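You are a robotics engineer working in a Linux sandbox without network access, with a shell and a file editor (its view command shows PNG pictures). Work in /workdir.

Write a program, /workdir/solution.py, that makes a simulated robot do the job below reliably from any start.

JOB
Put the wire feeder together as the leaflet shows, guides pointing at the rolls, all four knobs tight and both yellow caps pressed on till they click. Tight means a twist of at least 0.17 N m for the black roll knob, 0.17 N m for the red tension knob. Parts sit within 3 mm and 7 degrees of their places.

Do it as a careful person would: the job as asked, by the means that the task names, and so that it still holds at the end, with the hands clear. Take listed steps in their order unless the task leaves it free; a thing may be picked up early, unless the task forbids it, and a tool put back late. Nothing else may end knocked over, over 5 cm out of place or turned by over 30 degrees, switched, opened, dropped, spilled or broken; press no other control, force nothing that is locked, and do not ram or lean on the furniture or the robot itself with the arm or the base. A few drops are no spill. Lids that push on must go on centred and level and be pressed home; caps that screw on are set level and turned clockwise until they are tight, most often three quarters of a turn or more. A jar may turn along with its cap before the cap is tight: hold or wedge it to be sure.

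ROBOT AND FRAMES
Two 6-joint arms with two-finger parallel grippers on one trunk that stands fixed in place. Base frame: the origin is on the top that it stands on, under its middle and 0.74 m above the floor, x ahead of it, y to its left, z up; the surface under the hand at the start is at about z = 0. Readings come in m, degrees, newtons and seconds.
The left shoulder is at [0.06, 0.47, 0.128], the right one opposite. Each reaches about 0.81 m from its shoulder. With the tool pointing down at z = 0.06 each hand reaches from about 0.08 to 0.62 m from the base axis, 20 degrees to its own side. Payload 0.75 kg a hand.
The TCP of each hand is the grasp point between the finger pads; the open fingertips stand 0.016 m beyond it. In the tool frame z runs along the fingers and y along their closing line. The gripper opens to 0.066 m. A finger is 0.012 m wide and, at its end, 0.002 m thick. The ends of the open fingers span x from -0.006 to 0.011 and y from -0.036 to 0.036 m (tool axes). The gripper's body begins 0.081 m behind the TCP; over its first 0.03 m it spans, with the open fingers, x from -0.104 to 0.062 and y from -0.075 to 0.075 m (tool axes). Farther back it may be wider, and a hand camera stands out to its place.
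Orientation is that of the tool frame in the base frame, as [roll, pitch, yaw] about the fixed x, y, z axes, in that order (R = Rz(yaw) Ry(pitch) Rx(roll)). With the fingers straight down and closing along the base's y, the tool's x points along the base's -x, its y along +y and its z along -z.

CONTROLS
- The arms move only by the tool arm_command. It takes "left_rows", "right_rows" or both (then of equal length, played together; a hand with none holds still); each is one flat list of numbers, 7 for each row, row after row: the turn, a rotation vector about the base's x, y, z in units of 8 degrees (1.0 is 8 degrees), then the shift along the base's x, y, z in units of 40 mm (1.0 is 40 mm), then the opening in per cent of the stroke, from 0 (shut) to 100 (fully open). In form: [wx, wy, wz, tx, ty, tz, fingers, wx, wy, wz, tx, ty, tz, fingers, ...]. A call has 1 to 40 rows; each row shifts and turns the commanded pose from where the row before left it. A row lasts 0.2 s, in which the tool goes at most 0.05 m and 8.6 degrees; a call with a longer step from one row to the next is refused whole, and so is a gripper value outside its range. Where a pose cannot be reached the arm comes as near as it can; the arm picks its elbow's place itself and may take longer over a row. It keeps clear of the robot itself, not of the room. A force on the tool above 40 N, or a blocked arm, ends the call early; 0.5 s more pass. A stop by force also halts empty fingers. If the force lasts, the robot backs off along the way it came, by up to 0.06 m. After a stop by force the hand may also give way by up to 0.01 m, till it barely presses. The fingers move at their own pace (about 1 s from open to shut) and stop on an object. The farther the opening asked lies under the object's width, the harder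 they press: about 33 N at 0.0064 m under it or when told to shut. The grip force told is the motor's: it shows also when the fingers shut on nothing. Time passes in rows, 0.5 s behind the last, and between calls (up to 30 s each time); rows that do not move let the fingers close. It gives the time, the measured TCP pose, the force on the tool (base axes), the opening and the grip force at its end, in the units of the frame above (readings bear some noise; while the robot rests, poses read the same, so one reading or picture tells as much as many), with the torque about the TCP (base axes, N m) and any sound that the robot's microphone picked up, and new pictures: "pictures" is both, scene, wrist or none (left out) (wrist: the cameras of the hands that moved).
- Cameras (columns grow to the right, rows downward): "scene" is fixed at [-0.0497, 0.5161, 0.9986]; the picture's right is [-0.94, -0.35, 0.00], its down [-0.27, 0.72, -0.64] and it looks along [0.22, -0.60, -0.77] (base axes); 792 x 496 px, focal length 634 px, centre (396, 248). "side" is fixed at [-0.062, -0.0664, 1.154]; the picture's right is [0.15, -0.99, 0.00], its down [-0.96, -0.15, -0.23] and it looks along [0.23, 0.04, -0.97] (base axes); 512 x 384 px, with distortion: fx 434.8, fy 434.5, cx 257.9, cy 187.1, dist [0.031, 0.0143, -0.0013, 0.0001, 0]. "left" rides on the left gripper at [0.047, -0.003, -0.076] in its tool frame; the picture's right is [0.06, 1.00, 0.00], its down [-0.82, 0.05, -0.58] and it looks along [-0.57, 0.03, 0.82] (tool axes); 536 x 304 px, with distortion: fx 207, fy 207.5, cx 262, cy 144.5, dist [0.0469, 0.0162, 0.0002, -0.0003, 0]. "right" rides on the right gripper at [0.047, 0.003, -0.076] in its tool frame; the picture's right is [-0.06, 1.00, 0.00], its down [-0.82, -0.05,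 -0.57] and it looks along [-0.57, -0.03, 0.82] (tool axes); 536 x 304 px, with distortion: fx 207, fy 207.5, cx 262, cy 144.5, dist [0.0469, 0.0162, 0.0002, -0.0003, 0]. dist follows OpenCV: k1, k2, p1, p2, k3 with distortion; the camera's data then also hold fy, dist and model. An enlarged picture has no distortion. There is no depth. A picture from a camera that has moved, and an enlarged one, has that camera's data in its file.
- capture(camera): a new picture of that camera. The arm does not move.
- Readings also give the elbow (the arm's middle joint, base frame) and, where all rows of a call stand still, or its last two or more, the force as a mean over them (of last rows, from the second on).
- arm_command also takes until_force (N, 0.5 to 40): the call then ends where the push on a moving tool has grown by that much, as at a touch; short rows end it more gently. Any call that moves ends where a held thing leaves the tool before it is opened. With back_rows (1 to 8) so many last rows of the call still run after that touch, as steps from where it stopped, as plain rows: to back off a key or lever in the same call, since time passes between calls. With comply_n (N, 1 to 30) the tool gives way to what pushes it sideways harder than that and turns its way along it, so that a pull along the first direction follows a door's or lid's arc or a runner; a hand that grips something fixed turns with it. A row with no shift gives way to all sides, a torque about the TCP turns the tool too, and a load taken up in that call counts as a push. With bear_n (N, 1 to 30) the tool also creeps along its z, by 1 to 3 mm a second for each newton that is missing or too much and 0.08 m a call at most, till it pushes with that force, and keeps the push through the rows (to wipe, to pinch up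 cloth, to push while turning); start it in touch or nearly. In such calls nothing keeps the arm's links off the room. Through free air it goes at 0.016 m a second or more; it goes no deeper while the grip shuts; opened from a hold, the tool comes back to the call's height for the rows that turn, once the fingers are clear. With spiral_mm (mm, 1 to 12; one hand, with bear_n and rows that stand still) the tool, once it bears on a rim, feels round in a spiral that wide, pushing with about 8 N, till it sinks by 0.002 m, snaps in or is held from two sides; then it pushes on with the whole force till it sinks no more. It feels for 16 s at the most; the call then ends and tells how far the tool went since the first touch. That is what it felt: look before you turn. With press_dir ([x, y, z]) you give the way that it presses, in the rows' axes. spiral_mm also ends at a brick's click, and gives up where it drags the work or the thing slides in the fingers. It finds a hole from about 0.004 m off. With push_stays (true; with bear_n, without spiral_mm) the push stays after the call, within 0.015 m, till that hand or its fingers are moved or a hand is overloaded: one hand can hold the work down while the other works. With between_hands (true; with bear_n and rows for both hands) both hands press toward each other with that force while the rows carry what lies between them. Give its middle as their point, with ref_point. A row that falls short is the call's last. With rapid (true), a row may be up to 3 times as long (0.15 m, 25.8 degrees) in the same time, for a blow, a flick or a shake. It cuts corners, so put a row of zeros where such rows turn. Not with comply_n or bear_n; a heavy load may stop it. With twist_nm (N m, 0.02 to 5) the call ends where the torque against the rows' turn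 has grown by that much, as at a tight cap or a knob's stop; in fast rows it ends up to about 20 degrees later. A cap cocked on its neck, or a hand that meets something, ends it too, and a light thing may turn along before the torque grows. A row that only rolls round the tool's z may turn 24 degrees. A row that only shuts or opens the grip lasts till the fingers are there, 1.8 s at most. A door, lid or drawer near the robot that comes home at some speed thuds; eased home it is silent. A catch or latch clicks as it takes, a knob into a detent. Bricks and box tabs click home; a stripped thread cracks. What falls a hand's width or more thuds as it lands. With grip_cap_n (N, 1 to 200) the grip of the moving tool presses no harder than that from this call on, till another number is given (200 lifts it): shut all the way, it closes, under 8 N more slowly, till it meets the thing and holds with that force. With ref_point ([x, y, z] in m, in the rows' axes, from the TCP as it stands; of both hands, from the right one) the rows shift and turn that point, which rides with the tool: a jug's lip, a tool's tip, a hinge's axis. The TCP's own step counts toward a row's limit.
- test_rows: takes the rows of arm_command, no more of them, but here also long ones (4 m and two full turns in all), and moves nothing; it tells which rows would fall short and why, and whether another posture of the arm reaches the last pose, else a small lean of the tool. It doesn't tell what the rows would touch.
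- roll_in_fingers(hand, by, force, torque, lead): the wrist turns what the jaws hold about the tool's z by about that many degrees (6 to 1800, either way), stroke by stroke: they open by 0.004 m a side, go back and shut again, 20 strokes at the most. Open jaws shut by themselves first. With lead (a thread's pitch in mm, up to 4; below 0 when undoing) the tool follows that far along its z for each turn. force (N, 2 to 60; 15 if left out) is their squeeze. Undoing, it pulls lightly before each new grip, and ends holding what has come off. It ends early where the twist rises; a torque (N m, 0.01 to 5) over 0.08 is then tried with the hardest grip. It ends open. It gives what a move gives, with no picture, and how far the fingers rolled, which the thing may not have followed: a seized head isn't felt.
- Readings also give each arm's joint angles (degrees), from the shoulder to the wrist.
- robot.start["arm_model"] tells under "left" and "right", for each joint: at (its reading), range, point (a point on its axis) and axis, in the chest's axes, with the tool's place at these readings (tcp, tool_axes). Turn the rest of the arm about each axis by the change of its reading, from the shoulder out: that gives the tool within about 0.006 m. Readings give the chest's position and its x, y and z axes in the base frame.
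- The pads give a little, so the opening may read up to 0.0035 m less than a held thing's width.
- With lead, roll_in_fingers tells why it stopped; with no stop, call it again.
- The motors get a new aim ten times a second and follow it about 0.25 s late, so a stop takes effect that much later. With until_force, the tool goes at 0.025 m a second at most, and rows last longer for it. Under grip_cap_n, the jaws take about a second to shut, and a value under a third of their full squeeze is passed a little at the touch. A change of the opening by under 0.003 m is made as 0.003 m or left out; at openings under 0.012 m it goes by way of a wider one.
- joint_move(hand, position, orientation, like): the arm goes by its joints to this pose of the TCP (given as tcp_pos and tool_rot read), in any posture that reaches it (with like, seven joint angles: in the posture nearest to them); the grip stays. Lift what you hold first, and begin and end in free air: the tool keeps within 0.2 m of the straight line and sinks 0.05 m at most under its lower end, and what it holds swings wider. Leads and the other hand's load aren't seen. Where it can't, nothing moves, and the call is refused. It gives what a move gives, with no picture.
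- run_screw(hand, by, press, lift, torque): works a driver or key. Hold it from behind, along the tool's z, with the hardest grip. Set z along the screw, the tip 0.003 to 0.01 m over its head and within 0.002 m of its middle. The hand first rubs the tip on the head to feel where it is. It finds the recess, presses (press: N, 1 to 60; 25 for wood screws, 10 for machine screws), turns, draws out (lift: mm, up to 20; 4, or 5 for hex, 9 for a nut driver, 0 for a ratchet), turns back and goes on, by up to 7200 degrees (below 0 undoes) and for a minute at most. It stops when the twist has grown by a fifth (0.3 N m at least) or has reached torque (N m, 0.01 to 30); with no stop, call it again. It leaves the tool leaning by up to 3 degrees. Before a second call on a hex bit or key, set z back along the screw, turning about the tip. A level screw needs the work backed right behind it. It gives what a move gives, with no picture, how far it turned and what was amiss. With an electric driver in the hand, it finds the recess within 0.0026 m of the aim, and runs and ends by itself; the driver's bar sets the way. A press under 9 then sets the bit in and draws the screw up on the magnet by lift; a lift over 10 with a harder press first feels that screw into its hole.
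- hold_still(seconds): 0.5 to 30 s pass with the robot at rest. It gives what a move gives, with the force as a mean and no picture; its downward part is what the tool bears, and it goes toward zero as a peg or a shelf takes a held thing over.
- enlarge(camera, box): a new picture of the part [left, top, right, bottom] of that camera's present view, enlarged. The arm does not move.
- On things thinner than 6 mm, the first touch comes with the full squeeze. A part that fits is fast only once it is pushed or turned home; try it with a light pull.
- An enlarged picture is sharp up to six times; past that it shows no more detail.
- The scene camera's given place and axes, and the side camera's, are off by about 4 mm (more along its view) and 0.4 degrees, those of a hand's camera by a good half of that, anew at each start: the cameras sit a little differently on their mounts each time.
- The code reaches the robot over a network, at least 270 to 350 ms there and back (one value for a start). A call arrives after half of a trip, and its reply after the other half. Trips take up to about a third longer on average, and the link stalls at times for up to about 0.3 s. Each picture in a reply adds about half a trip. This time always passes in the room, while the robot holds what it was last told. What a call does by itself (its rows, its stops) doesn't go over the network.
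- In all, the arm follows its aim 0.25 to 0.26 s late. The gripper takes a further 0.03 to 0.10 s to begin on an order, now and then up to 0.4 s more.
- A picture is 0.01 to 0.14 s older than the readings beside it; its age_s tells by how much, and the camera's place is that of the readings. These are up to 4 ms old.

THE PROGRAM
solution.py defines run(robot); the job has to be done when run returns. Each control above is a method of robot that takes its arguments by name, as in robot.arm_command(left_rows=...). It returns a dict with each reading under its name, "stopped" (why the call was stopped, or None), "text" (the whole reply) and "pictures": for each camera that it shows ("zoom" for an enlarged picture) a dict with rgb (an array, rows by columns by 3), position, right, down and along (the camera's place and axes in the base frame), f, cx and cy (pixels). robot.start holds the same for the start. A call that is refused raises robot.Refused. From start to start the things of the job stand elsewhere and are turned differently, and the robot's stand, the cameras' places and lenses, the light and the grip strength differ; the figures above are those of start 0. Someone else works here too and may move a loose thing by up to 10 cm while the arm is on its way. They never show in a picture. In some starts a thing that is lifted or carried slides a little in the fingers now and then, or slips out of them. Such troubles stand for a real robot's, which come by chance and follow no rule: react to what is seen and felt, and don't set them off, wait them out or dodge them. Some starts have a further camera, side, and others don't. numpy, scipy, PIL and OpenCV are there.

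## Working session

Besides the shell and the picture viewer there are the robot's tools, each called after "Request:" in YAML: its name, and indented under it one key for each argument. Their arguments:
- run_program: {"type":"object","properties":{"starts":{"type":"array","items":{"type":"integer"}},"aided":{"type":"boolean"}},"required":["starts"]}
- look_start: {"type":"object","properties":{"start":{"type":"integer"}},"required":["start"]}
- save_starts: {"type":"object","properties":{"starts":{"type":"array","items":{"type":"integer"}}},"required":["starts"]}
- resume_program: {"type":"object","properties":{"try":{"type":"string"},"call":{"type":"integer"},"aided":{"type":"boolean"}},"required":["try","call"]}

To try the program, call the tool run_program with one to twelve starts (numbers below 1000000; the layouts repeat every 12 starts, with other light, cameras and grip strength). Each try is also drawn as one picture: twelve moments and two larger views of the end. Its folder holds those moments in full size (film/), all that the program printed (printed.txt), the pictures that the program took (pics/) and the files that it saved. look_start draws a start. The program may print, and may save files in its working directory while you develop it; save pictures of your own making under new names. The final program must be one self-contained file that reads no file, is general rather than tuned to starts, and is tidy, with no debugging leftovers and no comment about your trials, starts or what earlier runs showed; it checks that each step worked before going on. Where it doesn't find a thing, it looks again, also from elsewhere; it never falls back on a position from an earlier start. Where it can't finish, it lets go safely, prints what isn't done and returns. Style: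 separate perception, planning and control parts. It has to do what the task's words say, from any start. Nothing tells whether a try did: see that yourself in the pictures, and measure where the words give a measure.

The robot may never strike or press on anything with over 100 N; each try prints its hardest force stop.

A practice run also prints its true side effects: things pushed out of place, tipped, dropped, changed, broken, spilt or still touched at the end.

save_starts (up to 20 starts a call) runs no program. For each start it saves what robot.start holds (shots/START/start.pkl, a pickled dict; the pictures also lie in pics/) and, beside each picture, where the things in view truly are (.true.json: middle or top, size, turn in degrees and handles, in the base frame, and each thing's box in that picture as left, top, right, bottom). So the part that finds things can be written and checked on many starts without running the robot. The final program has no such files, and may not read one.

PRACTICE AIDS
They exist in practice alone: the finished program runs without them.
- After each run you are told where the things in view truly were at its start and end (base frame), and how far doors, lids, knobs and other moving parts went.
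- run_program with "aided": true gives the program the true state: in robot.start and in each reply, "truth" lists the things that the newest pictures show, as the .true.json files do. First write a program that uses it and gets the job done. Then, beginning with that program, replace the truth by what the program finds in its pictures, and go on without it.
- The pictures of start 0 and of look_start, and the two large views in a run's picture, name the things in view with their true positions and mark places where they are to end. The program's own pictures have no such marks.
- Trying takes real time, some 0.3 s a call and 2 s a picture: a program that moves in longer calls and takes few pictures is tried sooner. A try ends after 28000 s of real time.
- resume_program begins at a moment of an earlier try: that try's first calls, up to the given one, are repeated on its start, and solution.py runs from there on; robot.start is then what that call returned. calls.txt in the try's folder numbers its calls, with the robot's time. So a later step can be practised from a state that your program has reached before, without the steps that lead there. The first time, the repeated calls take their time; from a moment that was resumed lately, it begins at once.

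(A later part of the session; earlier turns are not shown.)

```bash
cd /workdir; cat src/55_planner.py src/60_arm.py
```

```text
# =============================================================================
# Planning: grasps, routes and places to look from
# =============================================================================

@dataclass
class Grasp:
    """A way to take hold of a part: the tool's pose, and the part's pose in the tool once it is held."""
    tool: np.ndarray
    hold: np.ndarray
    width: float
    firm: bool
    opening: float = FULL_OPENING
    hover: np.ndarray = None
    cost: float = 0.0


class Planner:
    """Chooses poses and ways for the hand that it can reach and that touch nothing."""

    REACH = 0.592
    HOVER = 42 * MM
    PITCHES = np.array([0, 12, 22, 32, 42, 48, 54]) * DEG
    ROLLS = np.array([0, 10, 18]) * DEG
    DETOUR = 3.0

    def __init__(self, bench):
        self.bench, self.calibration, self.chain = bench, bench.calibration, bench.calibration.chain

    def posture(self, pose):
        """The joint readings for a true pose of the tool, or None where it has no comfortable ones."""
        if not 0.12 < np.linalg.norm(self.chain.wrist(pose)) < self.REACH:
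            return None
        angles = self.calibration.angles_for(pose, self.chain.elbow_up(pose))
        if angles is None or angles[4] < 12 * DEG or abs(angles[3]) > 100 * DEG:
            return None
        return angles if (np.abs(self.chain.limits - angles[:, None]).min() > 4 * DEG
                          and (np.clip(angles, *self.chain.limits.T) == angles).all()) else None

    def above(self, pose, rise):
        """The pose raised, and drawn toward the shoulder where it would be out of reach."""
        wrist = self.chain.wrist(pose) + rise * Z
        farthest = np.sqrt((self.REACH - MM) ** 2 - wrist[2] ** 2)
        return shifted(pose, rise * Z - wrist * (1, 1, 0) * max(0.0, 1 - farthest / np.hypot(*wrist[:2])))

    @staticmethod
    def clearance(points, solids):
        """The least distance of points from solids, up to 30 mm."""
        least = 30 * MM
        for shape, pose in solids:
            local = carry(inverse(pose), points)
            near = local[np.linalg.norm(local - shape.middle, axis=1) < shape.radius + least]
            if len(near):
                least = min(least, shape.clearance(near).min())
        return least

    def route(self, start, goal, opening, held=None):
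        """Postures that lead to the goal over everything in the way, no higher than need be."""
        points, solids = hand_points(opening), self.bench.solids()
        if held:
            points = np.r_[points, carry(held.pose, held.kind.shape.points)]

        def room(pose):
            placed = carry(pose, points)
            return min(self.clearance(placed, solids), placed[:, 2].min() - 25 * MM)

        ends = [self.calibration.tool(angles) for angles in (start, goal)]
        room_at_ends = np.array([room(pose) for pose in ends])

        def spare(pose):
            away = np.linalg.norm([pose[:3, 3] - end[:3, 3] for end in ends], axis=1)
            return room(pose) - min(22 * MM, (room_at_ends - 3 * MM + 0.2 * away).min())

        options = []
        for height in (0, 0.09, 0.12, 0.15, 0.19, 0.25, 0.32):
            vias = [self.posture(self.above(pose, height - pose[2, 3])) for pose in ends if pose[2, 3] < height]
            if any(via is None for via in vias):
                continue
            path = [*vias, goal]
            samples = np.concatenate([np.linspace(a, b, 3 + int(np.abs((b - a) * (1, 1, 1, 0.5, 0.5, 0.25)).max() / 0.04))
                                      for a, b in zip([start, *path], path)])
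            options.append((min(spare(self.calibration.tool(angles)) for angles in samples), path))
            if options[-1][0] >= 0:
                break
        if options[-1][0] < 0: print('   ROUTE TIGHT', [round(o[0] / MM) for o in options])  #D
        return max(options, key=lambda option: option[0])[1]

    def pinches(self, part, firm, pitch, roll):
        """The grasps of a part for which the tool leans this much from the vertical."""
        for spin, (point, closing, width) in itertools.product(part.kind.spins, part.kind.grips if firm else part.kind.spare_grips):
            pose = part.pose @ spin
            point, closing = carry(pose, point), pose[:3, :3] @ closing
            if abs(closing[2]) > 0.14:
                continue
            sides = (closing, -closing) if part.kind.period > np.pi else (closing,)
            for across, lean in itertools.product(sides, {(r, p, 0.0) for r in (-roll, roll) for p in (-pitch, pitch)}):
                down = unit(across[2] * across - Z)
                axes = np.column_stack([np.cross(across, down), across, down]) @ turn(lean)
                tool = frame(point - axes @ PINCH, axes)
                too_deep = max(0.0, 1.5 * MM - carry(tool, hand_points(width + 16 * MM))[:, 2].min()) / -axes[2, 2]
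                if too_deep < 5.5 * MM:
                    tool = shifted(tool, -too_deep * axes[:, 2])
                    yield Grasp(tool, inverse(tool) @ turned_about(pose, point, turn_onto(across, axes[:, 1])), width, firm)

    def _weigh(self, grasp, solids, angles):
        """Sets a grasp's opening, hover posture and cost; tells whether it can be done."""
        hover_pose = self.above(grasp.tool, self.HOVER)
        grasp.hover = self.posture(hover_pose)
        if grasp.hover is None or abs(grasp.hover[5]) > 160 * DEG or self.posture(grasp.tool) is None:
            return False
        way_down = [nudged(grasp.tool, share * step_between(grasp.tool, hover_pose)) for share in (0, 0.4)]
        rooms = []
        for gap in (12 * MM, 8 * MM, 5 * MM):
            opening = min(grasp.width + 2 * gap, FULL_OPENING)
            points = np.concatenate([carry(pose, hand_points(opening)) for pose in way_down])
            rooms.append((min(self.clearance(points, solids), 2 * gap), opening))
            if rooms[-1][0] > gap:
                break
        room, grasp.opening = max(rooms)
        grasp.cost = 10 * np.exp(-room / (5 * MM)) + 0.15 * abs(grasp.hover[5] - angles[5])
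        return room > 1.5 * MM

    def placement(self, step, hold, angles):
        """The best way to bring a held part to its seat: (cost, turn of the part on the seat), or None."""
        pinch = carry(inverse(hold), PINCH)
        if tilt_of(FINGERS_DOWN @ hold) > 15 * DEG or np.linalg.norm(pinch[:2] - np.array(step.leading) * MM) > 12 * MM:
            return None
        out_of_view = carry(hold, step.kind.shape.points)[:, 0].max() > 45 * MM
        points, solids, options = hand_points(step.kind.grips[0][2] + 10 * MM), self.bench.solids(), []
        for spin in step.kind.spins[::1 if step.kind.period else 3]:
            tool = self.bench.seat(step) @ spin @ inverse(hold)
            posture = self.posture(tool)
            if posture is not None and abs(posture[5]) < 160 * DEG:
                room = self.clearance(carry(tool, points) + (step.rest + 2 * MM) * Z, solids)
                if room > 0:
                    options.append((4 * np.exp(-room / (2 * MM)) + 0.15 * abs(posture[5] - angles[5]) + 1.5 * out_of_view, spin))
        return min(options, key=lambda option: option[0], default=None)

    @staticmethod
    def best_rest(kind, hold, width):
        """The most upright way in which a part held like this can be laid on the table."""
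        depths = [-carry(rest @ inverse(hold), hand_points(width + 20 * MM))[:, 2].min() for rest in kind.rests]
        return kind.rests[np.argmin(np.maximum(depths, 4 * MM))]

    def grasp_for(self, part, step, angles):
        """The best grasp of a part, or None. One that can't take it straight to its seat has the cost of a detour."""
        def least_cost(firm, pitch, roll):
            return 3 * pitch + 12 * roll + (0 if firm and np.hypot(pitch, roll) < 15 * DEG else self.DETOUR)

        solids, best = self.bench.solids(but=part), None
        for way in sorted(itertools.product((True, False), self.PITCHES, self.ROLLS), key=lambda way: least_cost(*way)):
            for grasp in self.pinches(part, *way):
                rest = self.best_rest(part.kind, grasp.hold, grasp.width)
                cost = least_cost(*way) + 2 * self.DETOUR * tilt_of(rest)
                if (best and cost >= best.cost) or not self._weigh(grasp, solids, angles):
                    continue
                grasp.cost += cost
                if cost < self.DETOUR and not (best and grasp.cost >= best.cost):
                    placement = self.placement(step, grasp.hold, grasp.hover)
                    grasp.cost += min(placement[0], 0.9 * self.DETOUR) if placement else self.DETOUR
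                if not best or grasp.cost < best.cost:
                    best = grasp
            if best and best.cost <= least_cost(*way):
                break
        return best

    def set_down(self, held, width, angles):
        """A pose for a held part on a free spot of the table within easy reach, or None."""
        solids, here = self.bench.solids(), self.calibration.tool(angles)[:3, 3]
        out = TABLE_GRID - self.chain.shoulder * (1, 1, 0)
        spots = TABLE_GRID[(np.abs(np.linalg.norm(out, axis=1) - 0.36) < 0.16) & self.bench.bare_table()]
        room = np.min([shape.clearance(carry(inverse(pose), spots + 5 * MM * Z)) for shape, pose in solids], axis=0)
        merit = np.minimum(room - held.kind.shape.radius, 45 * MM) - 0.05 * np.linalg.norm(spots - here, axis=1)
        points, rest = hand_points(min(width + 24 * MM, FULL_OPENING)), self.best_rest(held.kind, held.pose, width)
        for spot in spots[np.argsort(-merit)[:90:3]]:
            options = []
            for yaw in np.arange(0, 360, 30) * DEG:
                pose = upright(spot, yaw) @ rest
                tool = pose @ inverse(held.pose)
                posture = self.posture(tool)
                if (posture is not None and self.clearance(carry(tool, points), solids) > 12 * MM
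                        and self.posture(self.above(tool, self.HOVER)) is not None):
                    options.append((abs(posture[5] - angles[5]) + abs(posture[3]), pose))
            if options:
                return min(options, key=lambda option: option[0])[1]
        return None

    def viewpoints(self):
        """Poses of the tool from which to look over the table."""
        return [upright(self.chain.shoulder * (1, 1, 0) + turn(Z * way) @ (out, 0, 0.19), yaw) @ FINGERS_DOWN
                for out in (0.2, 0.3, 0.4, 0.5) for way in np.arange(0, 111, 15) * DEG for yaw in np.arange(0, 360, 45) * DEG]

    def best_viewpoint(self, view, viewpoints, interest, angles):
        """Takes from a list the viewpoint that shows most of the table's points of interest, and gives its posture."""
        points, solids, mount = hand_points(FULL_OPENING), self.bench.solids(), self.calibration.mount()
        here = self.calibration.tool(angles)

        def gain(pose):
            grid = carry(inverse(pose @ mount), TABLE_GRID)
            effort = np.abs(step_between(here, pose)) @ (0.1, 0.1, 0.1, 1, 1, 1)
            return (interest * view.shows(view.pixels(grid), 12) * ramp(np.linalg.norm(grid, axis=1), 0.5, 0.3)).sum() / (2 + effort)

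        viewpoints.sort(key=gain)
        while viewpoints:
            pose = viewpoints.pop()
            posture = self.posture(pose)
            if posture is not None and self.clearance(carry(pose, points), solids) >= 30 * MM:
                return posture
        return None
# =============================================================================
# Control: the arm
# =============================================================================

class Setback(Exception):
    """A move didn't work out; the step is taken up again after a fresh look."""


class Arm:
    """Moves the right arm and its fingers, and keeps its latest readings.

    Every move counts from where the arm is measured to be, which takes out its sag. A joint trails
    its command by its SLACK, so one that changes direction is given that much ahead.
    """

    ROW_TURN, ROW_ROLL, ROW_SHIFT = 8 * DEG, 23 * DEG, 40 * MM
    SLACK = np.array([0.12, 0.58, 0.45, 0.12, 0.2, 0.2]) * DEG
    STILL = np.zeros(6)

    def __init__(self, robot):
        self.robot = robot
        self.chain = Chain(robot.start)
        self.aperture = 100.0
        self.trailing = np.zeros(6)
        self.sounds = []
        self._take(robot.start)

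    def _take(self, reply):
        self.reply = reply
        pose = frame(self.reading('tcp_pos'), Rotation.from_euler('xyz', self.reading('tool_rot') * DEG).as_matrix())
        self.angles = self.chain.solve(pose, self.reading('joint angles')[Chain.USED] * DEG)[0]
        self.opening = float(self.reading('grip_width'))
        if reply.get('heard'):
            self.sounds.append(str(reply['heard']))
        if reply.get('heard') or reply.get('stopped'): print('   >>', reply.get('heard'), '|', reply['stopped'])  #D
        return reply

    def reading(self, name):
        return np.array(self.reply[f'right_{name}'], float)

    def send(self, steps, **options):
        """Plays steps of the tool (rotation vector and shift), one to a row; gives why it stopped, if it did."""
        steps = np.reshape(steps, (-1, 6))
        rows = np.c_[steps[:, :3] / self.ROW_TURN, steps[:, 3:] / self.ROW_SHIFT, np.full(len(steps), self.aperture)]
        return self._take(self.robot.arm_command(right_rows=rows.ravel().tolist(), **options))['stopped']

    def follow(self, path, pace=1.0, **options):
        """Goes through a list of postures; tells whether it got to the end unhindered."""
        steps = []
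        for start, end in zip([self.angles, *path], path):
            lead = np.clip(self.trailing + self.SLACK * (end - start) / (0.6 * DEG), -self.SLACK, self.SLACK) - self.trailing
            self.trailing += lead
            count, excess = 1, np.inf
            while excess > 1:
                poses = [self.chain.pose(angles) for angles in np.linspace(start, end, count + 1)]
                leg = np.array([step_between(*pair) for pair in zip(poses, poses[1:])])
                excess = max(np.linalg.norm(leg[:, :3], axis=1).max() / self.ROW_TURN,
                             np.linalg.norm(leg[:, 3:], axis=1).max() / (pace * self.ROW_SHIFT))
                count = max(count + 1, int(count * excess))
            steps += [step_between(poses[0], self.chain.pose(start + lead)), *leg]
        steps.append(self.STILL)
        return not any(self.send(steps[i:i + 40], **options) for i in range(0, len(steps), 40))

    def roll(self, axis, angle, sink=0.0, **options):
        """Turns the tool about an axis along its fingers; gives why it stopped, if it did."""
        count = int(abs(angle) / self.ROW_ROLL) + 1
        return self.send([np.r_[axis * angle, -sink * Z] / count] * count, **options)

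    def bear(self, force, rows, steps=(), **options):
        """Sinks for so many rows, until the tool bears down with this force, and keeps that up through the steps."""
        return self.send([self.STILL] * rows + list(steps), bear_n=force, press_dir=[0.0, 0.0, -1.0], **options)

    def set_opening(self, opening):
        """The opening that the fingers take during the next move."""
        self.aperture = float(np.clip(100 * opening / FULL_OPENING, 0, 100))

    def open(self, opening):
        if self.aperture == 0:
            self.trailing = np.zeros(6)
        self.set_opening(opening)
        self.send([self.STILL])

    def shut(self, force=200):
        self.set_opening(0)
        self.send([self.STILL] * 2, grip_cap_n=force)
```

```bash
cd /workdir; cat src/70_job.py
```

```text
# =============================================================================
# Control: the job
# =============================================================================

class Fitter:
    """Carries out the leaflet's steps with the right hand, looking and feeling as it goes."""

    TRIES = 8
    TIGHT = 0.33

    def __init__(self, robot, arm, plate):
        self.robot, self.arm = robot, arm
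        mount = inverse(arm.chain.pose(Arm(robot).angles)) @ View(robot.start['pictures']['right']).pose
        self.calibration = Calibration(arm.chain, mount, plate)
        self.bench = Bench(self.calibration)
        self.planner = Planner(self.bench)
        self.held = None
        self.grasp = None
        self.view = None

    # ---- looking

    def tool(self):
        return self.calibration.tool(self.arm.angles)

    def picture(self):
        return self.robot.capture(camera='right')['pictures']['right']

    def look(self):
        """Takes a picture with the hand camera and learns from it about the held part or the loose ones."""
        picture = self.picture()
        self.view = self.bench.take_in(picture, self.arm.angles, self.arm.opening, self.held)
        if self.held:
            self.bench.see_held(picture, self.arm.opening, self.held)
        else:
            self.bench.scan(self.view)
        return self.view

    def get_bearings(self):
        """Looks at the plate from several sides to learn the arm's errors, and finds the leaflets."""
        views = []
        for shift, yaw in (((-0.06, 0, 0.2), 180), ((-0.02, -0.1, 0.17), 235), ((0, -0.07, 0.09), 275),
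                           ((-0.03, 0.06, 0.16), 140), ((0, 0.05, 0.085), 95)):
            pose = upright(self.calibration.plate()[:3, 3] + shift, yaw * DEG) @ FINGERS_DOWN
            if self.planner.posture(pose) is None:
                continue
            self.travel(self.planner.posture(pose))
            picture = self.picture()
            self.calibration.see_fingers(View(picture), self.arm.opening)
            views.append(self.bench.take_in(picture, self.arm.angles, self.arm.opening))
        if sum(view.shows_plate for view in views) < 3:
            raise Setback('the feeder plate is not where it seemed to be')
        fixed = [View(picture) for name, picture in self.robot.start['pictures'].items() if name in ('scene', 'side')]
        self.bench.leaflets = find_leaflets(views + fixed, [1.0] * len(views) + [0.3] * len(fixed))
        for self.view in views:
            self.bench.scan(self.view)

    def search(self, kinds, near=None, looks=12):
        """Looks over the table, first around a given place, until no part of these kinds is missing."""
        interest = 1.0 / (1 + 10 * self.bench.times_seen) if near is None else np.exp(-np.linalg.norm(TABLE_GRID - near, axis=1) / 0.06)
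        interest = interest * self.bench.open_table()
        viewpoints = self.planner.viewpoints()
        for _ in range(looks):
            if not set(kinds) & set(self.bench.missing()):
                return
            posture = self.planner.best_viewpoint(self.view, viewpoints, interest, self.arm.angles)
            if posture is None:
                return
            print('  search', [k.name for k in self.bench.missing()])  #D
            self.travel(posture, FULL_OPENING)
            interest = interest * (1 - 0.9 * self.bench.table_in(self.look()))

    # ---- moving

    def move(self, path, pace=1.0):
        unhindered = self.arm.follow(path, pace)
        self.check_hold()
        if not unhindered:
            raise Setback(f'a move was stopped: {self.arm.reply["stopped"]}')

    def check_hold(self):
        if self.held and abs(self.arm.opening + MM - self.grasp.width) > 4 * MM:
            self.held = None
            raise Setback('the part is not in the fingers')

    def travel(self, posture, opening=None):
        """Goes to a posture over whatever is in the way, the fingers taking a new opening as it goes."""
        if opening:
            self.arm.set_opening(opening)
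        self.move(self.planner.route(self.arm.angles, posture, max(opening or 0, self.arm.opening), self.held))

    def go(self, pose, pace):
        """A short, straight move."""
        posture = self.calibration.angles_for(pose, self.arm.angles)
        if posture is None:
            raise Setback('a pose is out of reach')
        self.move([posture], pace)
        miss = step_between(pose, self.tool())
        print(f"   t={self.arm.reply['t']} miss", miss[:3] / DEG, miss[3:] / MM, 'F', self.arm.reading('ft_force'))  #D
        return miss[3:]

    def rise(self, height):
        self.go(self.planner.above(self.tool(), height), 0.4)

    def lower_to(self, pose, tolerance, last_leg):
        """Comes down to a pose in stages, each making up for where the soft joints left the one before."""
        for again in range(3):
            if again:
                self.go(self.planner.above(pose, last_leg + 20 * MM), 0.4)
            if np.hypot(*self.go(self.planner.above(pose, last_leg), 0.25)[:2]) > 3.5 * MM:
                self.go(self.planner.above(pose, last_leg - 3 * MM), 0.12)
            miss = self.go(pose, 0.12)
            if miss[2] > 8 * MM:
                raise Setback('something is in the way')
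            if miss[2] > 2 * MM:
                miss = self.go(pose, 0.12)
            if np.hypot(*miss[:2]) < tolerance:
                break
        return miss

    # ---- fetching

    def pick_up(self, step):
        """Finds a part for the step, checks from close by that it is still there, and lifts it."""
        for _ in range(6):
            part, grasp = self.choose(step)
            self.travel(grasp.hover, grasp.opening)
            planned_at, part.seen_from = part.pose, np.inf
            self.look()
            if part not in self.bench.loose:
                print('  GONE')  #D
                self.search([step.kind], planned_at[:3, 3])
            elif np.abs(step_between(planned_at, part.pose) * (0.05, 0.05, 0.05, 1, 1, 1)).max() < 6 * MM:
                break
        else:
            raise Setback('the part does not stay where it was seen')
        goal = part.pose @ inverse(planned_at) @ grasp.tool
        print('  grasp', goal[:3, 3] / MM, 'lean', round(180 - tilt_of(goal) / DEG), 'q', grasp.hover / DEG, 'open', grasp.opening / MM, 'cost', round(grasp.cost, 2))  #D
        miss = self.lower_to(goal, 2.5 * MM, 22 * MM)
        if np.linalg.norm(miss) > 7 * MM:
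            raise Setback('the fingers did not get down beside the part')
        self.arm.shut()
        self.bench.loose.remove(part)
        self.held, self.grasp = Part(part.kind, shifted(grasp.hold, (inverse(self.tool()) @ goal)[:3, 3] * (1, 0, 1))), grasp
        print('   width', self.arm.opening / MM, self.arm.reading('grip_force'))  #D
        self.check_hold()
        self.rise(self.planner.HOVER)

    def choose(self, step):
        """The known part that is best to take for a step, and the grasp for it."""
        for _ in range(2):
            parts = [part for part in self.bench.loose if part.kind is step.kind]
            options = [(part, self.planner.grasp_for(part, step, self.arm.angles)) for part in parts]
            options = [(part, grasp) for part, grasp in options if grasp]
            if options:
                return min(options, key=lambda option: option[1].cost)
            self.search([step.kind], looks=20)
        raise Setback('no such part was found where the hand can take it')

    def let_go(self, gap=5 * MM):
        """Opens the fingers a little, and draws them up without brushing the part."""
        holding = self.tool()
        self.held = None
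        self.arm.open(self.arm.opening + MM + 2 * gap)
        self.go(self.planner.above(holding, 50 * MM), 0.35)

    def set_down(self):
        """Stands the held part on a free spot, to take it up again in a better way."""
        spot = self.planner.set_down(self.held, self.grasp.width, self.arm.angles)
        if spot is None:
            raise Setback('there is no free spot to set the part down')
        print('  set down at', spot[:3, 3] / MM, tilt_of(spot) / DEG)  #D
        self.travel(self.planner.posture(self.planner.above(spot @ inverse(self.held.pose), self.planner.HOVER)))
        self.look()
        self.lower_to(shifted(spot @ inverse(self.held.pose), 3 * MM * Z), 6 * MM, 15 * MM)
        self.arm.bear(4, 5)
        place = (self.tool() @ self.held.pose)[:3, 3]
        print('   down', (place - spot[:3, 3]) / MM)  #D
        self.bench.loose.append(Part(self.held.kind, shifted(spot, (place - spot[:3, 3]) * (1, 1, 0))))
        self.let_go(10 * MM)
        self.look()

    # ---- fitting

    def off_seat(self, step):
        """How far the held part is from its seat: aside, and above."""
        offset = (self.tool() @ self.held.pose)[:3, 3] - self.bench.seat(step)[:3, 3]
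        print(f"   t={self.arm.reply['t']} off seat", offset / MM, 'tilt', round(tilt_of(self.tool() @ self.held.pose) / DEG, 1))  #D
        return np.linalg.norm(offset[:2]), offset[2]

    def is_down(self, step):
        aside, above = self.off_seat(step)
        return aside < 4 * MM and above < step.rest + 2.2 * MM

    def insert(self, step):
        """Brings the held part over its seat and works it down; tells whether the grasp allowed that."""
        for _ in range(4):
            placement = self.planner.placement(step, self.held.pose, self.arm.angles)
            if placement is None:
                return False

            def over_seat(height):
                return shifted(self.bench.seat(step) @ placement[1] @ inverse(self.held.pose), (step.entry + height) * Z)

            self.travel(self.planner.posture(over_seat(34 * MM)))
            self.look()
            if self.planner.placement(step, self.held.pose, self.arm.angles) is None:
                return False
            self.lower_to(over_seat(3 * MM), 1.8 * MM, 12 * MM)
            self.sink(step)
            for stage in range(3):
                self.check_hold()
                if self.is_down(step):
                    break
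                self.feel_in(step, stage)
            self.check_hold()
            self.look()
            if self.is_down(step):
                return True
            self.go(over_seat(40 * MM), 0.3)
        raise Setback('the part does not go down onto its seat')

    def sink(self, step):
        """Bears down lightly for as long as the part goes down."""
        before, above = np.inf, self.off_seat(step)[1]
        while step.rest + MM < above < before - 2 * MM:
            self.arm.bear(5, 4 + int((above - step.rest) / (3 * MM)))
            before, above = above, self.off_seat(step)[1]

    def feel_in(self, step, stage):
        """Seeks the fit for a part that bears on a rim: in a spiral, or by turning it to and fro."""
        print('   FEEL', stage)  #D
        partly_in = self.off_seat(step)[1] < step.entry - 3.5 * MM
        if step.kind.period and (stage == 1) != partly_in:
            self.arm.bear(4, 0, np.repeat((1, -1, -1, 1), 4)[:, None] * np.r_[Z * DEG, 0, 0, 0])
            self.sink(step)
        else:
            self.arm.bear(6, 2, spiral_mm=4)

    def press_home(self, step):
        """Presses the held cap down till it clicks."""
        for force in (14, 22, 30):
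            if self.clicked():
                return
            self.arm.bear(force, 10)
            self.off_seat(step)  #D
        if not self.clicked():
            raise Setback('the cap did not click')

    def clicked(self):
        return any(word in sound for sound in self.arm.sounds for word in ('snap', 'click'))

    def over_knob(self, step, height, roll):
        """The posture for gripping a knob that stands this high over its seat, with the wrist rolled so."""
        seat, tool = self.bench.seat(step), self.tool()
        place = seat[:3, 3] + (height + step.kind.grips[0][0][2] + PINCH[2] + 1.5 * MM) * Z
        pose = upright(place, heading(tool[:3, 0]) + self.arm.angles[5] - roll) @ FINGERS_DOWN
        return self.calibration.angles_for(pose, np.r_[self.arm.angles[:5], roll])

    def centre_on_knob(self, step, height, tolerance):
        posture = self.over_knob(step, height, self.arm.angles[5])
        for _ in range(3):
            miss = step_between(self.calibration.tool(posture), self.tool())
            if np.linalg.norm(miss * (0.05, 0.05, 0, 1, 1, 0.5)) < tolerance:
                break
            self.go(self.calibration.tool(posture), 0.3)
        return posture

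    def regrip_knob(self, step, height, roll, force):
        """Lets go of the knob, rolls the wrist back and grips again; gives the axis to turn about."""
        arm = self.arm
        self.held = None
        arm.open(step.kind.grips[0][2] + 20 * MM)
        self.centre_on_knob(step, height, 3 * MM)
        arm.roll(arm.chain.pose(self.over_knob(step, height, roll))[:3, 2], roll - arm.angles[5])
        posture = self.centre_on_knob(step, height, 1.5 * MM)
        arm.shut(force)
        if abs(arm.opening - step.kind.grips[0][2] + MM) > 4 * MM:
            raise Setback('the knob is not between the fingers')
        return arm.chain.pose(posture)[:3, 2]

    def screw_down(self, step):
        """Runs a knob down its thread with a light grip, then tightens it slowly with the full one."""
        arm, height = self.arm, step.rest - MM
        for _ in range(14):
            axis = self.regrip_knob(step, height, -163 * DEG, 15)
            stopped = arm.roll(axis, 325 * DEG, sink=MM, twist_nm=0.15)
            print(f"   t={arm.reply['t']} stroke", round(arm.angles[5] / DEG), arm.reading('ft_torque')[2], arm.opening)  #D
            height = max(0.0, height - MM)
            if (stopped or arm.reading('ft_torque')[2] > 0.13) and self.tighten(step, height):
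                return
        raise Setback('the knob does not get tight')

    def tighten(self, step, height):
        axis, twists = self.regrip_knob(step, height, -60 * DEG, 200), []
        while len(twists) < 20 and (len(twists) < 4 or max(twists[-3:]) > 0.12):
            self.arm.roll(axis, 4 * DEG)
            twists.append(self.arm.reading('ft_torque')[2])
            if len(twists) > 1 and min(twists[-2:]) >= self.TIGHT - 0.04 and max(twists[-2:]) >= self.TIGHT:
                print('   tight', [float(t) for t in twists])  #D
                return True
        print('   not tight', [float(t) for t in twists])  #D
        return False

    def carry_out(self, step):
        """One go at a step, from finding the part to checking it on its seat."""
        for _ in range(4):
            if not self.held:
                self.pick_up(step)
            self.arm.sounds.clear()
            if self.grasp.firm and self.insert(step):
                break
            self.set_down()
        else:
            raise Setback('the part cannot be taken up in a way that fits')
        if step.fastening == 'snap':
            self.press_home(step)
        elif step.fastening == 'thread':
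            self.screw_down(step)
        self.bench.fitted.append(step)
        self.let_go()
        self.arm.open(FULL_OPENING)
        self.bench.see_seated(self.look(), step)

    def do(self, step):
        print('=====', step, 'call', len(self.robot.log) - 1)  #D
        for _ in range(self.TRIES):
            try:
                return self.carry_out(step)
            except Setback as setback:
                print(f'{step}: {setback}; trying again')
                print('  SETBACK at call', len(self.robot.log) - 1)  #D
                place = self.tool()[:3, 3] * (1, 1, 0)
                self.rise(50 * MM)
                if not self.held:
                    self.arm.open(FULL_OPENING)
                    self.look()
                    self.search([step.kind], place)
        raise Setback(f'{step} is not fitted')


def run(robot):
    arm = Arm(robot)
    plate = find_plate([View(picture) for name, picture in robot.start['pictures'].items() if name != 'left'])
    fitter = Fitter(robot, arm, plate)
    global FITTER; FITTER = fitter  #D
    fitter.get_bearings()
    fitter.search(fitter.bench.missing())
    for step in LEAFLET_STEPS:
        fitter.do(step)
    fitter.rise(0.08)
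```

```bash
cd /workdir; cat dev/build.py dev/ed.py dev/replay.py dev/util.py dev/logwrap.py dev/show.py dev/track.py; ls runs/*/views.pkl; ls runs/012_start3
```

```text
import glob,sys
def source(upto='zz'):
    return '\n\n'.join(open(f).read().rstrip()+'\n' for f in sorted(glob.glob('/workdir/src/*.py')) if f.split('/')[-1][:2]<=upto)
if __name__=='__main__':
    s=source()
    open('/workdir/dev/feeder.py','w').write(s)
    if len(sys.argv)>1:
        if sys.argv[1]!='final':
            s=s.replace("import itertools\n","import os as _os\n_os.environ['OPENBLAS_NUM_THREADS']='1'\nimport itertools\n",1); res=None
            for f in sys.argv[1:]:
                if ':' in f: res=(f.split(':')[0],int(f.split(':')[1]))
                elif f!='dev': s+='\n\n'+open(f).read()
            s+=f'\n_RESUME={res!r}\n'+open('/workdir/dev/logwrap.py').read()
        else: s=''.join(l for l in s.splitlines(True) if not l.rstrip().endswith('#D'))
        open('/workdir/solution.py','w').write(s)
import glob
def path(f): return glob.glob(f'/workdir/src/{f}*')[0] if '/' not in f else f
def sub(f,a,b,cnt=1):
    f=path(f); s=open(f).read(); assert a in s,(f,a); open(f,'w').write(s.replace(a,b,cnt))
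def between(f,a,b,new):
    f=path(f); s=open(f).read(); i=s.index(a); j=s.index(b,i) if b else len(s); open(f,'w').write(s[:i]+new+s[j:])
"""replay(run): runs the run's own solution.py on its log and gathers (call, view pose, tool pose, mount, held) for each hand picture."""
import importlib.util,re,pickle,sys,io,contextlib,os
def replay(run):
    f=f'/workdir/runs/{run}/views.pkl'
    if os.path.exists(f): return pickle.load(open(f,'rb'))
    s=re.sub(r'\n_RESUME=.*\n',f'\n_RESUME={(run,10**6)!r}\n',open(f'/workdir/runs/{run}/solution.py').read())
    p=f'/workdir/tmp/rp_{run}.py'; open(p,'w').write(s)
    spec=importlib.util.spec_from_file_location('rp',p); S=importlib.util.module_from_spec(spec); sys.modules['rp']=S; spec.loader.exec_module(S); os.remove(p)
    class R:
        class Refused(Exception): pass
        def __getattr__(s,k): raise EOFError(k)
    out=[]; old=S.Bench.take_in
    def take_in(self,picture,angles,opening,held=None):
        v=old(self,picture,angles,opening,held); c=self.calibration
        out.append(dict(call=len(S.LOG.log)-1,pose=v.pose,tool=c.tool(angles),mount=c.mount(),plate=c.plate(),opening=opening,angles=angles,held=held and (held.kind.name,held.pose),
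                        fitted=[S.LEAFLET_STEPS.index(x) for x in self.fitted],leaflets=self.leaflets)); return v
    S.Bench.take_in=take_in; S.LOG=S._Log(R())
    with contextlib.redirect_stdout(io.StringIO()):
        try: S._run(S.LOG)
        except Exception as e: print(repr(e),file=sys.stderr)
    pickle.dump(out,open(f,'wb')); return out
if __name__=='__main__':
    for r in sys.argv[1:]: print(r,len(replay(r)))
import pickle, cv2, numpy as np, sys, glob
sys.path.insert(0,'/workdir')
from mont import mont
def load(run):
    return pickle.load(open(f'/workdir/runs/{run}/log.pkl','rb'))
def pic(p):
    q=dict(p); q['rgb']=cv2.imdecode(np.frombuffer(p['png'],np.uint8),1); return q
def shots(L,cams=('right','left','zoom')):
    out=[]
    for i,(n,kw,r) in enumerate(L):
        for c in r['pictures']:
            if c in cams: out.append((i,c,r))
    return out
np.set_printoptions(precision=2,suppress=True,linewidth=200)
def overlay(view,items,scale=2,crop=None,gain=1.0):
    import feeder as F
    im=np.clip(view.rgb*float(gain),0,255).astype(np.uint8)
    im=cv2.resize(im,None,fx=scale,fy=scale,interpolation=cv2.INTER_CUBIC)
    for it in items:
        solid,pose=it[:2]; col=it[2] if len(it)>2 else (255,0,255)
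        e=F.EdgeSet(view,solid,pose,it[3] if len(it)>3 else ())
        if len(e)==0: continue
        px,n=e.project(pose)
        for p in (px+0.5)*scale-0.5: cv2.circle(im,(int(round(p[0]*16)),int(round(p[1]*16))),12,col,-1,cv2.LINE_AA,4)
    if crop is not None:
        l,t,r,b=[int(c*scale) for c in crop]; im=im[max(t,0):b,max(l,0):r]
    return im

# ---- development wrapper ----
import pickle as _pk, time as _tm, traceback as _tb, cv2 as _cv
class _Log:
    def __init__(s, robot):
        s._r=robot; s.Refused=robot.Refused; s.log=[]; s._old=[]
        if _RESUME:
            s._old=_pk.load(open(f'/workdir/runs/{_RESUME[0]}/log.pkl','rb'))[:_RESUME[1]+1]; s.start=s._replay('start')
        else: s.start=robot.start; s._add('start',{},robot.start)
    def _replay(s,name):
        e=s._old.pop(0); s.log.append(e); assert e[0]==name,(len(s.log),e[0],name)
        if 'refused' in e[2]: raise s.Refused(e[2]['refused'])
        return {**e[2],'pictures':{c:{**p,'rgb':_cv.imdecode(np.frombuffer(p['png'],np.uint8),1)} for c,p in e[2]['pictures'].items()}}
    def _add(s,name,kw,r):
        q={k:v for k,v in r.items() if k!='pictures'}
        q['pictures']={c:{**{k:v for k,v in p.items() if k!='rgb'},'png':_cv.imencode('.png',p['rgb'])[1].tobytes()} for c,p in r.get('pictures',{}).items()}
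        s.log.append((name,kw,q))
    def __getattr__(s,name):
        def g(**kw):
            if s._old: return s._replay(name)
            try: r=getattr(s._r,name)(**kw)
            except s.Refused as e:
                s.log.append((name,kw,{'refused':str(e),'pictures':{}})); raise
            s._add(name,kw,r); return r
        return g
_run=run
def run(robot):
    global LOG
    L=LOG=_Log(robot); t0=_tm.time(); _cv.setNumThreads(1)
    import sys as _sys
    _so=_sys.stdout; _sys.stdout=open('out.txt','w',buffering=1)
    try: _run(L)
    except Exception: print(_tb.format_exc()); print(_tb.format_exc()[-600:],file=_so)
    finally:
        _sys.stdout.close(); _sys.stdout=_so
        print('real time',round(_tm.time()-t0),'cpu',round(_tm.process_time()),'calls',len(L.log))
        _pk.dump(L.log,open('log.pkl','wb'))
"""show.py RUN a b : prints calls a..b of a log"""
from util import *
L=load(sys.argv[1]); a,b=int(sys.argv[2]),int(sys.argv[3])
np.set_printoptions(precision=1)
for i in range(a,min(b+1,len(L))):
    n,kw,r=L[i]
    if 'right_tcp_pos' not in r: print(i,n,kw); continue
    rows=np.reshape(kw.get('right_rows',[0]*7),(-1,7)); s=rows.sum(0)
    print(i,f"t={r['t']}",len(rows),'rows',s[:3]*8,s[3:6]*40,round(rows[-1,6]),{k:v for k,v in kw.items() if k not in('right_rows','press_dir')},'->',np.array(r['right_tcp_pos'])*1000,np.array(r['right_joint angles'])[[0,1,3,4,5,6]],'F',np.array(r['right_ft_force']),'T',r['right_ft_torque'],'w',round(r['right_grip_width']*1000,1),(r['stopped'] or '')[:90],r.get('heard',''))
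"""track.py RUN name: prints the true places of things with that name whenever they change"""
from util import *
L=load(sys.argv[1]); seen=set()
for i,(n,kw,r) in enumerate(L):
    for t in r.get('truth',[]):
        if sys.argv[2] in t['name']:
            k=(t['name'],tuple(t['centre']),t.get('yaw'),t.get('tilt'))
            if k not in seen: print(i,*k)
            seen.add(k)
runs/011_start0/views.pkl
runs/011_start1/views.pkl
runs/011_start2/views.pkl
calls.txt
film
film.png
log.pkl
out.txt
pics
printed.txt
solution.py
```

View /workdir/start0/pics/000_scene.png

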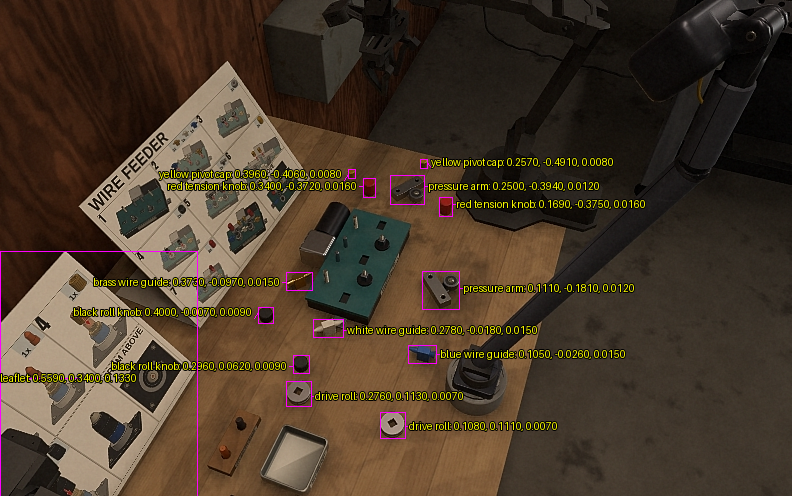

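```bash
cd /workdir; ps aux | grep -c replay; ps aux | grep replay | head; ls tmp | head -30; cat mont.py; cat dev/sum.py; du -sh runs/012_start3
```

```text
3
agent     3514  0.0  0.0   4320  2668 ?        S    11:38   0:00 grep replay
a.png
armerr.pkl
b.png
plate0.pkl
import sys, numpy as np
from PIL import Image, ImageDraw
def mont(files, out, cols=2, scale=1.0, labels=None):
    ims=[Image.open(f).convert('RGB') if isinstance(f,str) else Image.fromarray(f) for f in files]
    ims=[i.resize((int(i.width*scale),int(i.height*scale)),Image.LANCZOS) for i in ims]
    w=max(i.width for i in ims);h=max(i.height for i in ims)
    rows=(len(ims)+cols-1)//cols
    M=Image.new('RGB',(w*cols,h*rows))
    for k,i in enumerate(ims):
        M.paste(i,((k%cols)*w,(k//cols)*h))
        l = labels[k] if labels else (files[k].split('/')[-1] if isinstance(files[k],str) else str(k))
        ImageDraw.Draw(M).text(((k%cols)*w+3,(k//cols)*h+3),l,fill=(255,255,0))
    M.save(out)
if __name__=='__main__':
    mont(sys.argv[4:],sys.argv[1],int(sys.argv[2]),float(sys.argv[3]))
import sys,glob,re
for d in sorted(glob.glob(f'/workdir/runs/{sys.argv[1]}_*'),key=lambda d:int(d.split('start')[1])):
    out=[];feel=[];step='';last=None
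    for l in open(d+'/out.txt'):
        l=l.strip()
        if l.startswith('====='): step=''.join(w[0] if i else w[:3] for i,w in enumerate(l[6:].replace('(','').split()[:-2]))+l.split()[-1]
        elif l.startswith('FEEL'): feel.append(step[:3]+l[-1])
        elif re.match(r'(fit|no fit|t=|held|seated|grasp|width|search|leaflet|tight|down|>> None \| stopped in row \d+ \(right hand\): (the torque grew|it sank)|>> snap|#)',l): continue
        else:
            l=l[:int(sys.argv[2]) if len(sys.argv)>2 else 110]
            if l not in [o[1] for o in out[-4:]]: out.append((step,l))
    print('##',d.split('/')[-1],'feel:',' '.join(feel))
    for s,l in out[:int(sys.argv[3]) if len(sys.argv)>3 else 16]: print('  ',s,l)
41M	runs/012_start3
```

```bash
cd /workdir/dev; grep -n "=====" ../runs/012_start11/out.txt | head -10; awk '/===== black roll knob \(inlet/,/SETBACK/' ../runs/012_start11/out.txt | cut -c1-170 | head -70; python3 track.py 012_start11 black
```

```text
15:===== blue guide (inlet side) call 12
36:===== white guide (middle) call 29
56:===== brass guide (outlet side) call 45
77:===== drive roll (inlet side) call 62
99:===== drive roll (outlet side) call 80
124:===== black roll knob (inlet side) call 101
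151:===== black roll knob (outlet side) call 126
234:===== pressure arm (inlet side) call 237
259:===== pressure arm (outlet side) call 255
280:===== yellow cap (inlet side) call 272
===== black roll knob (inlet side) call 101
   no fit 0.0 0
  grasp [ 427.5 -145.3   19.5] lean 0 q [40.8 30.8 77.4  2.2 71.9 23. ] open 49.0 cost 0.62
   t=214.5 miss [-0.1 -0.1  0.1] [ 0.3  1.  -1.1] F [1.1 0.  1.9]
   t=216.8 miss [-0.1 -0.2  0.4] [-0.5  0.1 -0. ] F [0.9 1.4 2.1]
   width 23.599999999999998 24.9
   t=220.3 miss [-0.4  0.7  0.1] [ 0.4  0.5 -4.8] F [ 0.8  0.7 -3.6]
   fit 0.63 210 chi2 1.0 [-0.  0. -0.] [0.  0.3 0.4]
   held 0.46 153 [0.1 0.4 0. ] [-0.2 -0.1  1.1]
   t=226.5 miss [ 0.4  0.1 -0.2] [ 0.8 -0.5  1.9] F [-0.1  0.3  2.5]
   t=228.4 miss [ 0.  -0.3 -0.1] [-0.9  0.4 -1. ] F [0.1 0.3 2.2]
   t=228.4 off seat [-0.8  0.4 12.5] tilt 0.3
   t=230.5 off seat [0.4 0.5 5.1] tilt 0.6
   t=230.5 off seat [0.4 0.5 5.1] tilt 0.6
   fit 0.67 134 chi2 0.2 [ 0.1 -0.1  0. ] [0.2 0.1 0. ]
   held 0.41 140 [-0.2  1.5 -0. ] [0.  0.1 0.1]
   t=230.5 off seat [0.4 0.4 5. ] tilt 1.0
   t=236.8 miss [-0.5  0.2  0.4] [ 0.8  1.  -3.5] F [ 0.6  1.4 -1.4]
   t=238.3 miss [ 0.2 -0.3  0. ] [1.3 2.8 0.2] F [ 1.9  4.3 -0.7]
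   t=239.8 miss [0.2 0.1 0.1] [-2.  -0.6  0.3] F [ 2.1  5.4 -1.1]
   t=245.7 stroke 161 0.03 0.0226
   t=249.2 miss [-0.3 -0.1 -0.5] [-0.1 -2.1 -2.9] F [1.1 1.4 1.6]
   t=254.6 miss [-0.2  0.   0.2] [-0.5  0.5 -2.3] F [-0.5  0.6 -1.9]
black roll knob (inlet side): the knob is not between the fingers; trying again
  SETBACK at call 125
0 black roll knob (0.424, -0.144, 0.009) 161.0 0
0 black roll knob (0.311, 0.112, 0.009) -95.0 0
107 black roll knob (0.424, -0.143, 0.046) 161.0 1
108 black roll knob (0.252, -0.124, 0.116) -168.0 0
110 black roll knob (0.25, -0.126, 0.092) -169.0 1
111 black roll knob (0.248, -0.125, 0.077) -169.0 1
112 black roll knob (0.25, -0.125, 0.07) -167.0 0
119 black roll knob (0.25, -0.125, 0.07) -166.0 0
120 black roll knob (0.249, -0.121, 0.075) -128.0 1
121 black roll knob (0.248, -0.083, 0.044) 113.0 180
162 black roll knob (0.315, 0.109, 0.009) -98.0 0
163 black roll knob (0.312, 0.111, 0.043) -98.0 1
164 black roll knob (0.193, 0.024, 0.064) -98.0 1
165 black roll knob (0.193, 0.024, 0.063) -98.0 1
166 black roll knob (0.193, 0.02, 0.028) -97.0 1
167 black roll knob (0.194, 0.02, 0.012) -98.0 0
168 black roll knob (0.195, 0.022, 0.009) -98.0 1
169 black roll knob (0.195, 0.022, 0.009) -98.0 0
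176 black roll knob (0.194, 0.023, 0.009) -97.0 0
177 black roll knob (0.194, 0.024, 0.048) -98.0 1
178 black roll knob (0.248, -0.212, 0.122) -112.0 1
180 black roll knob (0.25, -0.217, 0.089) -112.0 0
181 black roll knob (0.25, -0.216, 0.078) -113.0 0
182 black roll knob (0.25, -0.215, 0.07) -113.0 0
190 black roll knob (0.25, -0.215, 0.07) -112.0 0
191 black roll knob (0.25, -0.215, 0.069) -81.0 0
195 black roll knob (0.25, -0.215, 0.068) -45.0 0
199 black roll knob (0.25, -0.215, 0.067) -1.0 0
203 black roll knob (0.25, -0.215, 0.066) 41.0 0
206 black roll knob (0.25, -0.215, 0.066) 42.0 0
207 black roll knob (0.25, -0.215, 0.066) 88.0 0
211 black roll knob (0.25, -0.215, 0.065) 132.0 0
215 black roll knob (0.25, -0.215, 0.065) 134.0 0
216 black roll knob (0.25, -0.215, 0.064) -121.0 0
223 black roll knob (0.25, -0.215, 0.064) -123.0 0
224 black roll knob (0.25, -0.215, 0.064) -124.0 0
225 black roll knob (0.25, -0.215, 0.064) -125.0 0
231 black roll knob (0.25, -0.215, 0.064) -127.0 0
232 black roll knob (0.25, -0.215, 0.064) -129.0 0
233 black roll knob (0.25, -0.215, 0.064) -132.0 0
```

```bash
cd /workdir/dev; python3 show.py 012_start11 112 125 | cut -c1-230; python3 show.py 012_start11 183 200 | cut -c1-230
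```

```text
112 t=230.5 6 rows [0. 0. 0.] [0. 0. 0.] 0 {'bear_n': 5} -> [ 248.9 -125.7   80.3] [ 60.5  11.8 103.8   1.7  63.8  13. ] F [-0.2 -0.2 11.6] T [-0.24, 0.13, 0.01] w 23.2  
113 capture {'camera': 'right'}
114 t=232.8 1 rows [0. 0. 0.] [0. 0. 0.] 68 {} -> [ 247.6 -126.3   77. ] [ 60.5  12.  104.2   2.   63.4  12.8] F [0.  0.2 1.9] T [-0.13, 0.04, 0.02] w 45.2  
115 t=235.3 8 rows [  5.3  -3.  175.6] [0. 0. 0.] 68 {} -> [ 246.2 -129.7   73.6] [  60.1   13.   103.5    2.5   65.2 -163.1] F [-2.1 -2.5  0.6] T [0.0, 0.07, -0.02] w 45.2  
116 t=236.8 3 rows [ 2.1 -1.7 -0.1] [ 3.4  5.1 12.7] 68 {} -> [ 249.3 -125.4   78. ] [  60.3   12.8  102.8    2.    64.9 -163.1] F [ 0.6  1.4 -1.4] T [-0.07, 0.13, -0.01] w 45.2  
117 t=238.3 3 rows [ 0.3  0.  -0.5] [-1.8 -2.6  2. ] 68 {} -> [ 249.8 -123.7   81.7] [  60.4   12.3  102.8    2.    64.6 -162.6] F [ 1.9  4.3 -0.7] T [-0.02, -0.02, 0.0] w 45.2  
118 t=239.8 3 rows [-0.4  0.5  0. ] [-2.2 -4.3 -1.6] 68 {} -> [ 246.5 -127.    81.9] [  60.4   11.6  103.7    2.4   64.6 -162.9] F [ 2.1  5.4 -1.1] T [-0.1, -0.06, 0.01] w 45.2  
119 t=241.9 2 rows [0. 0. 0.] [0. 0. 0.] 0 {'grip_cap_n': 15} -> [ 246.4 -128.1   81.5] [  60.4   11.6  103.8    2.2   64.6 -162.9] F [1.8 2.7 0.6] T [-0.07, 0.09, 0.01] w 22.8  
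120 t=245.7 15 rows [  -9.8    5.5 -324.8] [ 0.  0. -1.] 0 {'twist_nm': 0.15} -> [ 246.7 -125.5   87. ] [ 60.   11.3 103.1   3.4  65.2 160.7] F [3.3 4.3 5.8] T [-0.08, 0.04, 0.03] w 22.6  
121 t=247.8 1 rows [0. 0. 0.] [0. 0. 0.] 68 {} -> [ 246.7 -125.6   87. ] [ 60.   11.3 103.1   3.4  65.2 160.9] F [0.9 1.6 1.5] T [-0.12, 0.02, -0.02] w 44.8  
122 t=249.2 3 rows [-1.4 -0.6 -0.1] [  1.5  -1.4 -11.2] 68 {} -> [ 248.4 -128.5   77.6] [ 60.3  12.1 103.9   1.9  64.2 162.3] F [1.1 1.4 1.6] T [-0.08, 0.1, -0.06] w 44.8  
123 t=253.2 15 rows [  9.8  -5.5 325. ] [0. 0. 0.] 68 {} -> [ 248.6 -131.1   74. ] [  60.    12.4  104.2    1.9   64.3 -163. ] F [-0.9 -0.3 -0.4] T [-0.03, 0.03, -0.01] w 44.8  
124 t=254.6 3 rows [ 1.7 -0.6  0. ] [ 1.2  8.  12. ] 68 {} -> [ 248.  -126.    78.2] [  60.4   12.4  103.3    2.    64.5 -162.9] F [-0.5  0.6 -1.9] T [-0.06, -0.05, 0.04] w 44.8  
125 t=258.0 2 rows [0. 0. 0.] [0. 0. 0.] 0 {'grip_cap_n': 15} -> [ 249.6 -125.4   79.9] [  60.2   12.4  103.     2.1   64.7 -162.9] F [-0.2 -1.  -0.7] T [0.0, -0.04, -0.03] w 5.4  
183 capture {'camera': 'right'}
184 t=372.8 1 rows [0. 0. 0.] [0. 0. 0.] 68 {} -> [ 248.9 -215.2   73.9] [ 52.4  -0.1 121.1   2.   58.7   5. ] F [-0.6  1.1  2.4] T [-0.08, 0.08, 0.0] w 45.2  
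185 t=374.3 3 rows [ 0.5 -0.1  0.1] [ 0.9  1.6 12.6] 68 {} -> [ 246.6 -216.9   77.1] [ 52.4  -0.1 120.4   2.2  60.7   5. ] F [ 0.2  0.2 -2.5] T [0.06, -0.13, 0.03] w 45.2  
186 t=375.8 3 rows [ 0.8 -0.7  0.1] [1.9 1.4 4.1] 68 {} -> [ 248.  -214.8   81.1] [ 52.3  -0.7 120.3   2.4  60.5   4.7] F [ 0.7  0.6 -2. ] T [-0.04, 0.08, 0.02] w 45.2  
187 t=378.3 8 rows [  4.4  -3.4 167.7] [0. 0. 0.] 68 {} -> [ 249.4 -214.8   87.4] [  52.     0.7  117.3    2.4   65.  -162.8] F [-1.4 -1.9  0.3] T [-0.01, 0.09, -0.04] w 45.2  
188 t=379.8 3 rows [ 1.6 -1.8 -0.2] [ -4.1  -4.2 -10.2] 68 {} -> [ 247.2 -216.7   74.4] [  52.4    0.3  120.5    2.    60.3 -162.7] F [ 3.8  4.3 -0.1] T [-0.07, 0.07, 0.0] w 45.2  
189 t=381.3 3 rows [ 1.1 -0.6 -0.5] [1.  1.1 7. ] 68 {} -> [ 247.7 -216.    81.8] [  52.4   -1.1  120.5    2.1   60.3 -162.4] F [ 2.6  3.  -1.2] T [-0.08, 0.0, 0.04] w 45.2  
190 t=383.6 2 rows [0. 0. 0.] [0. 0. 0.] 0 {'grip_cap_n': 15} -> [ 247.6 -216.2   81.9] [  52.3   -1.2  120.7    2.3   60.2 -162.7] F [3.  5.2 0.2] T [-0.23, 0.04, 0.01] w 23.8  
191 t=388.0 15 rows [  -8.5    6.6 -324.8] [ 0.  0. -1.] 0 {'twist_nm': 0.15} -> [ 248.1 -215.6   81.7] [ 51.7  -0.9 120.5   3.3  60.3 161. ] F [2.6 2.9 1.9] T [-0.08, 0.19, 0.03] w 23.2  
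192 t=390.1 1 rows [0. 0. 0.] [0. 0. 0.] 68 {} -> [ 248.1 -215.    81.6] [ 51.7  -1.  120.5   3.4  60.1 160.9] F [0.5 1.3 0.8] T [-0.09, 0.01, -0.01] w 45.2  
193 t=393.9 15 rows [  8.4  -6.6 323.7] [0. 0. 0.] 68 {} -> [ 248.5 -215.2   80.7] [  52.4   -0.7  120.4    2.    60.3 -161. ] F [ 3.   3.6 -0.2] T [-0.12, 0.02, 0.07] w 45.2  
194 t=396.0 2 rows [0. 0. 0.] [0. 0. 0.] 0 {'grip_cap_n': 15} -> [ 248.9 -215.4   80.7] [  52.3   -0.8  120.5    2.1   60.1 -161.2] F [4.9 6.2 0.3] T [-0.06, 0.01, 0.03] w 22.6  
195 t=399.9 15 rows [  -8.5    6.6 -324.8] [ 0.  0. -1.] 0 {'twist_nm': 0.15} -> [ 248.6 -214.6   80.1] [ 51.8  -0.7 120.5   3.3  60.  162.1] F [2.8 4.9 0.4] T [0.05, 0.15, 0.0] w 22.6  
196 t=401.1 1 rows [0. 0. 0.] [0. 0. 0.] 68 {} -> [ 248.9 -215.1   79.9] [ 51.8  -0.7 120.5   3.1  60.  162.9] F [ 2.6  2.9 -0.5] T [0.0, 0.04, -0.02] w 44.8  
197 t=405.0 15 rows [  8.5  -6.6 325.7] [0. 0. 0.] 68 {} -> [ 247.2 -215.    78.9] [  52.6   -0.7  120.8    2.    59.7 -161.7] F [ 1.9  2.6 -1.4] T [-0.02, -0.05, 0.04] w 44.8  
198 t=407.0 2 rows [0. 0. 0.] [0. 0. 0.] 0 {'grip_cap_n': 15} -> [ 247.8 -215.9   78.9] [  52.4   -0.8  120.8    2.    59.7 -161.9] F [3.7 2.8 0.1] T [-0.13, 0.03, -0.08] w 23.2  
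199 t=411.0 15 rows [  -8.5    6.6 -324.8] [ 0.  0. -1.] 0 {'twist_nm': 0.15} -> [ 247.9 -216.    78.4] [ 51.7  -0.5 120.7   3.3  60.  161.1] F [2.2 2.3 1. ] T [-0.09, 0.15, 0.02] w 22.6  
200 t=412.2 1 rows [0. 0. 0.] [0. 0. 0.] 68 {} -> [ 247.7 -215.9   78.4] [ 51.7  -0.6 120.7   3.4  60.  161.3] F [ 2.   1.8 -0.4] T [-0.02, -0.09, 0.03] w 44.8  
```

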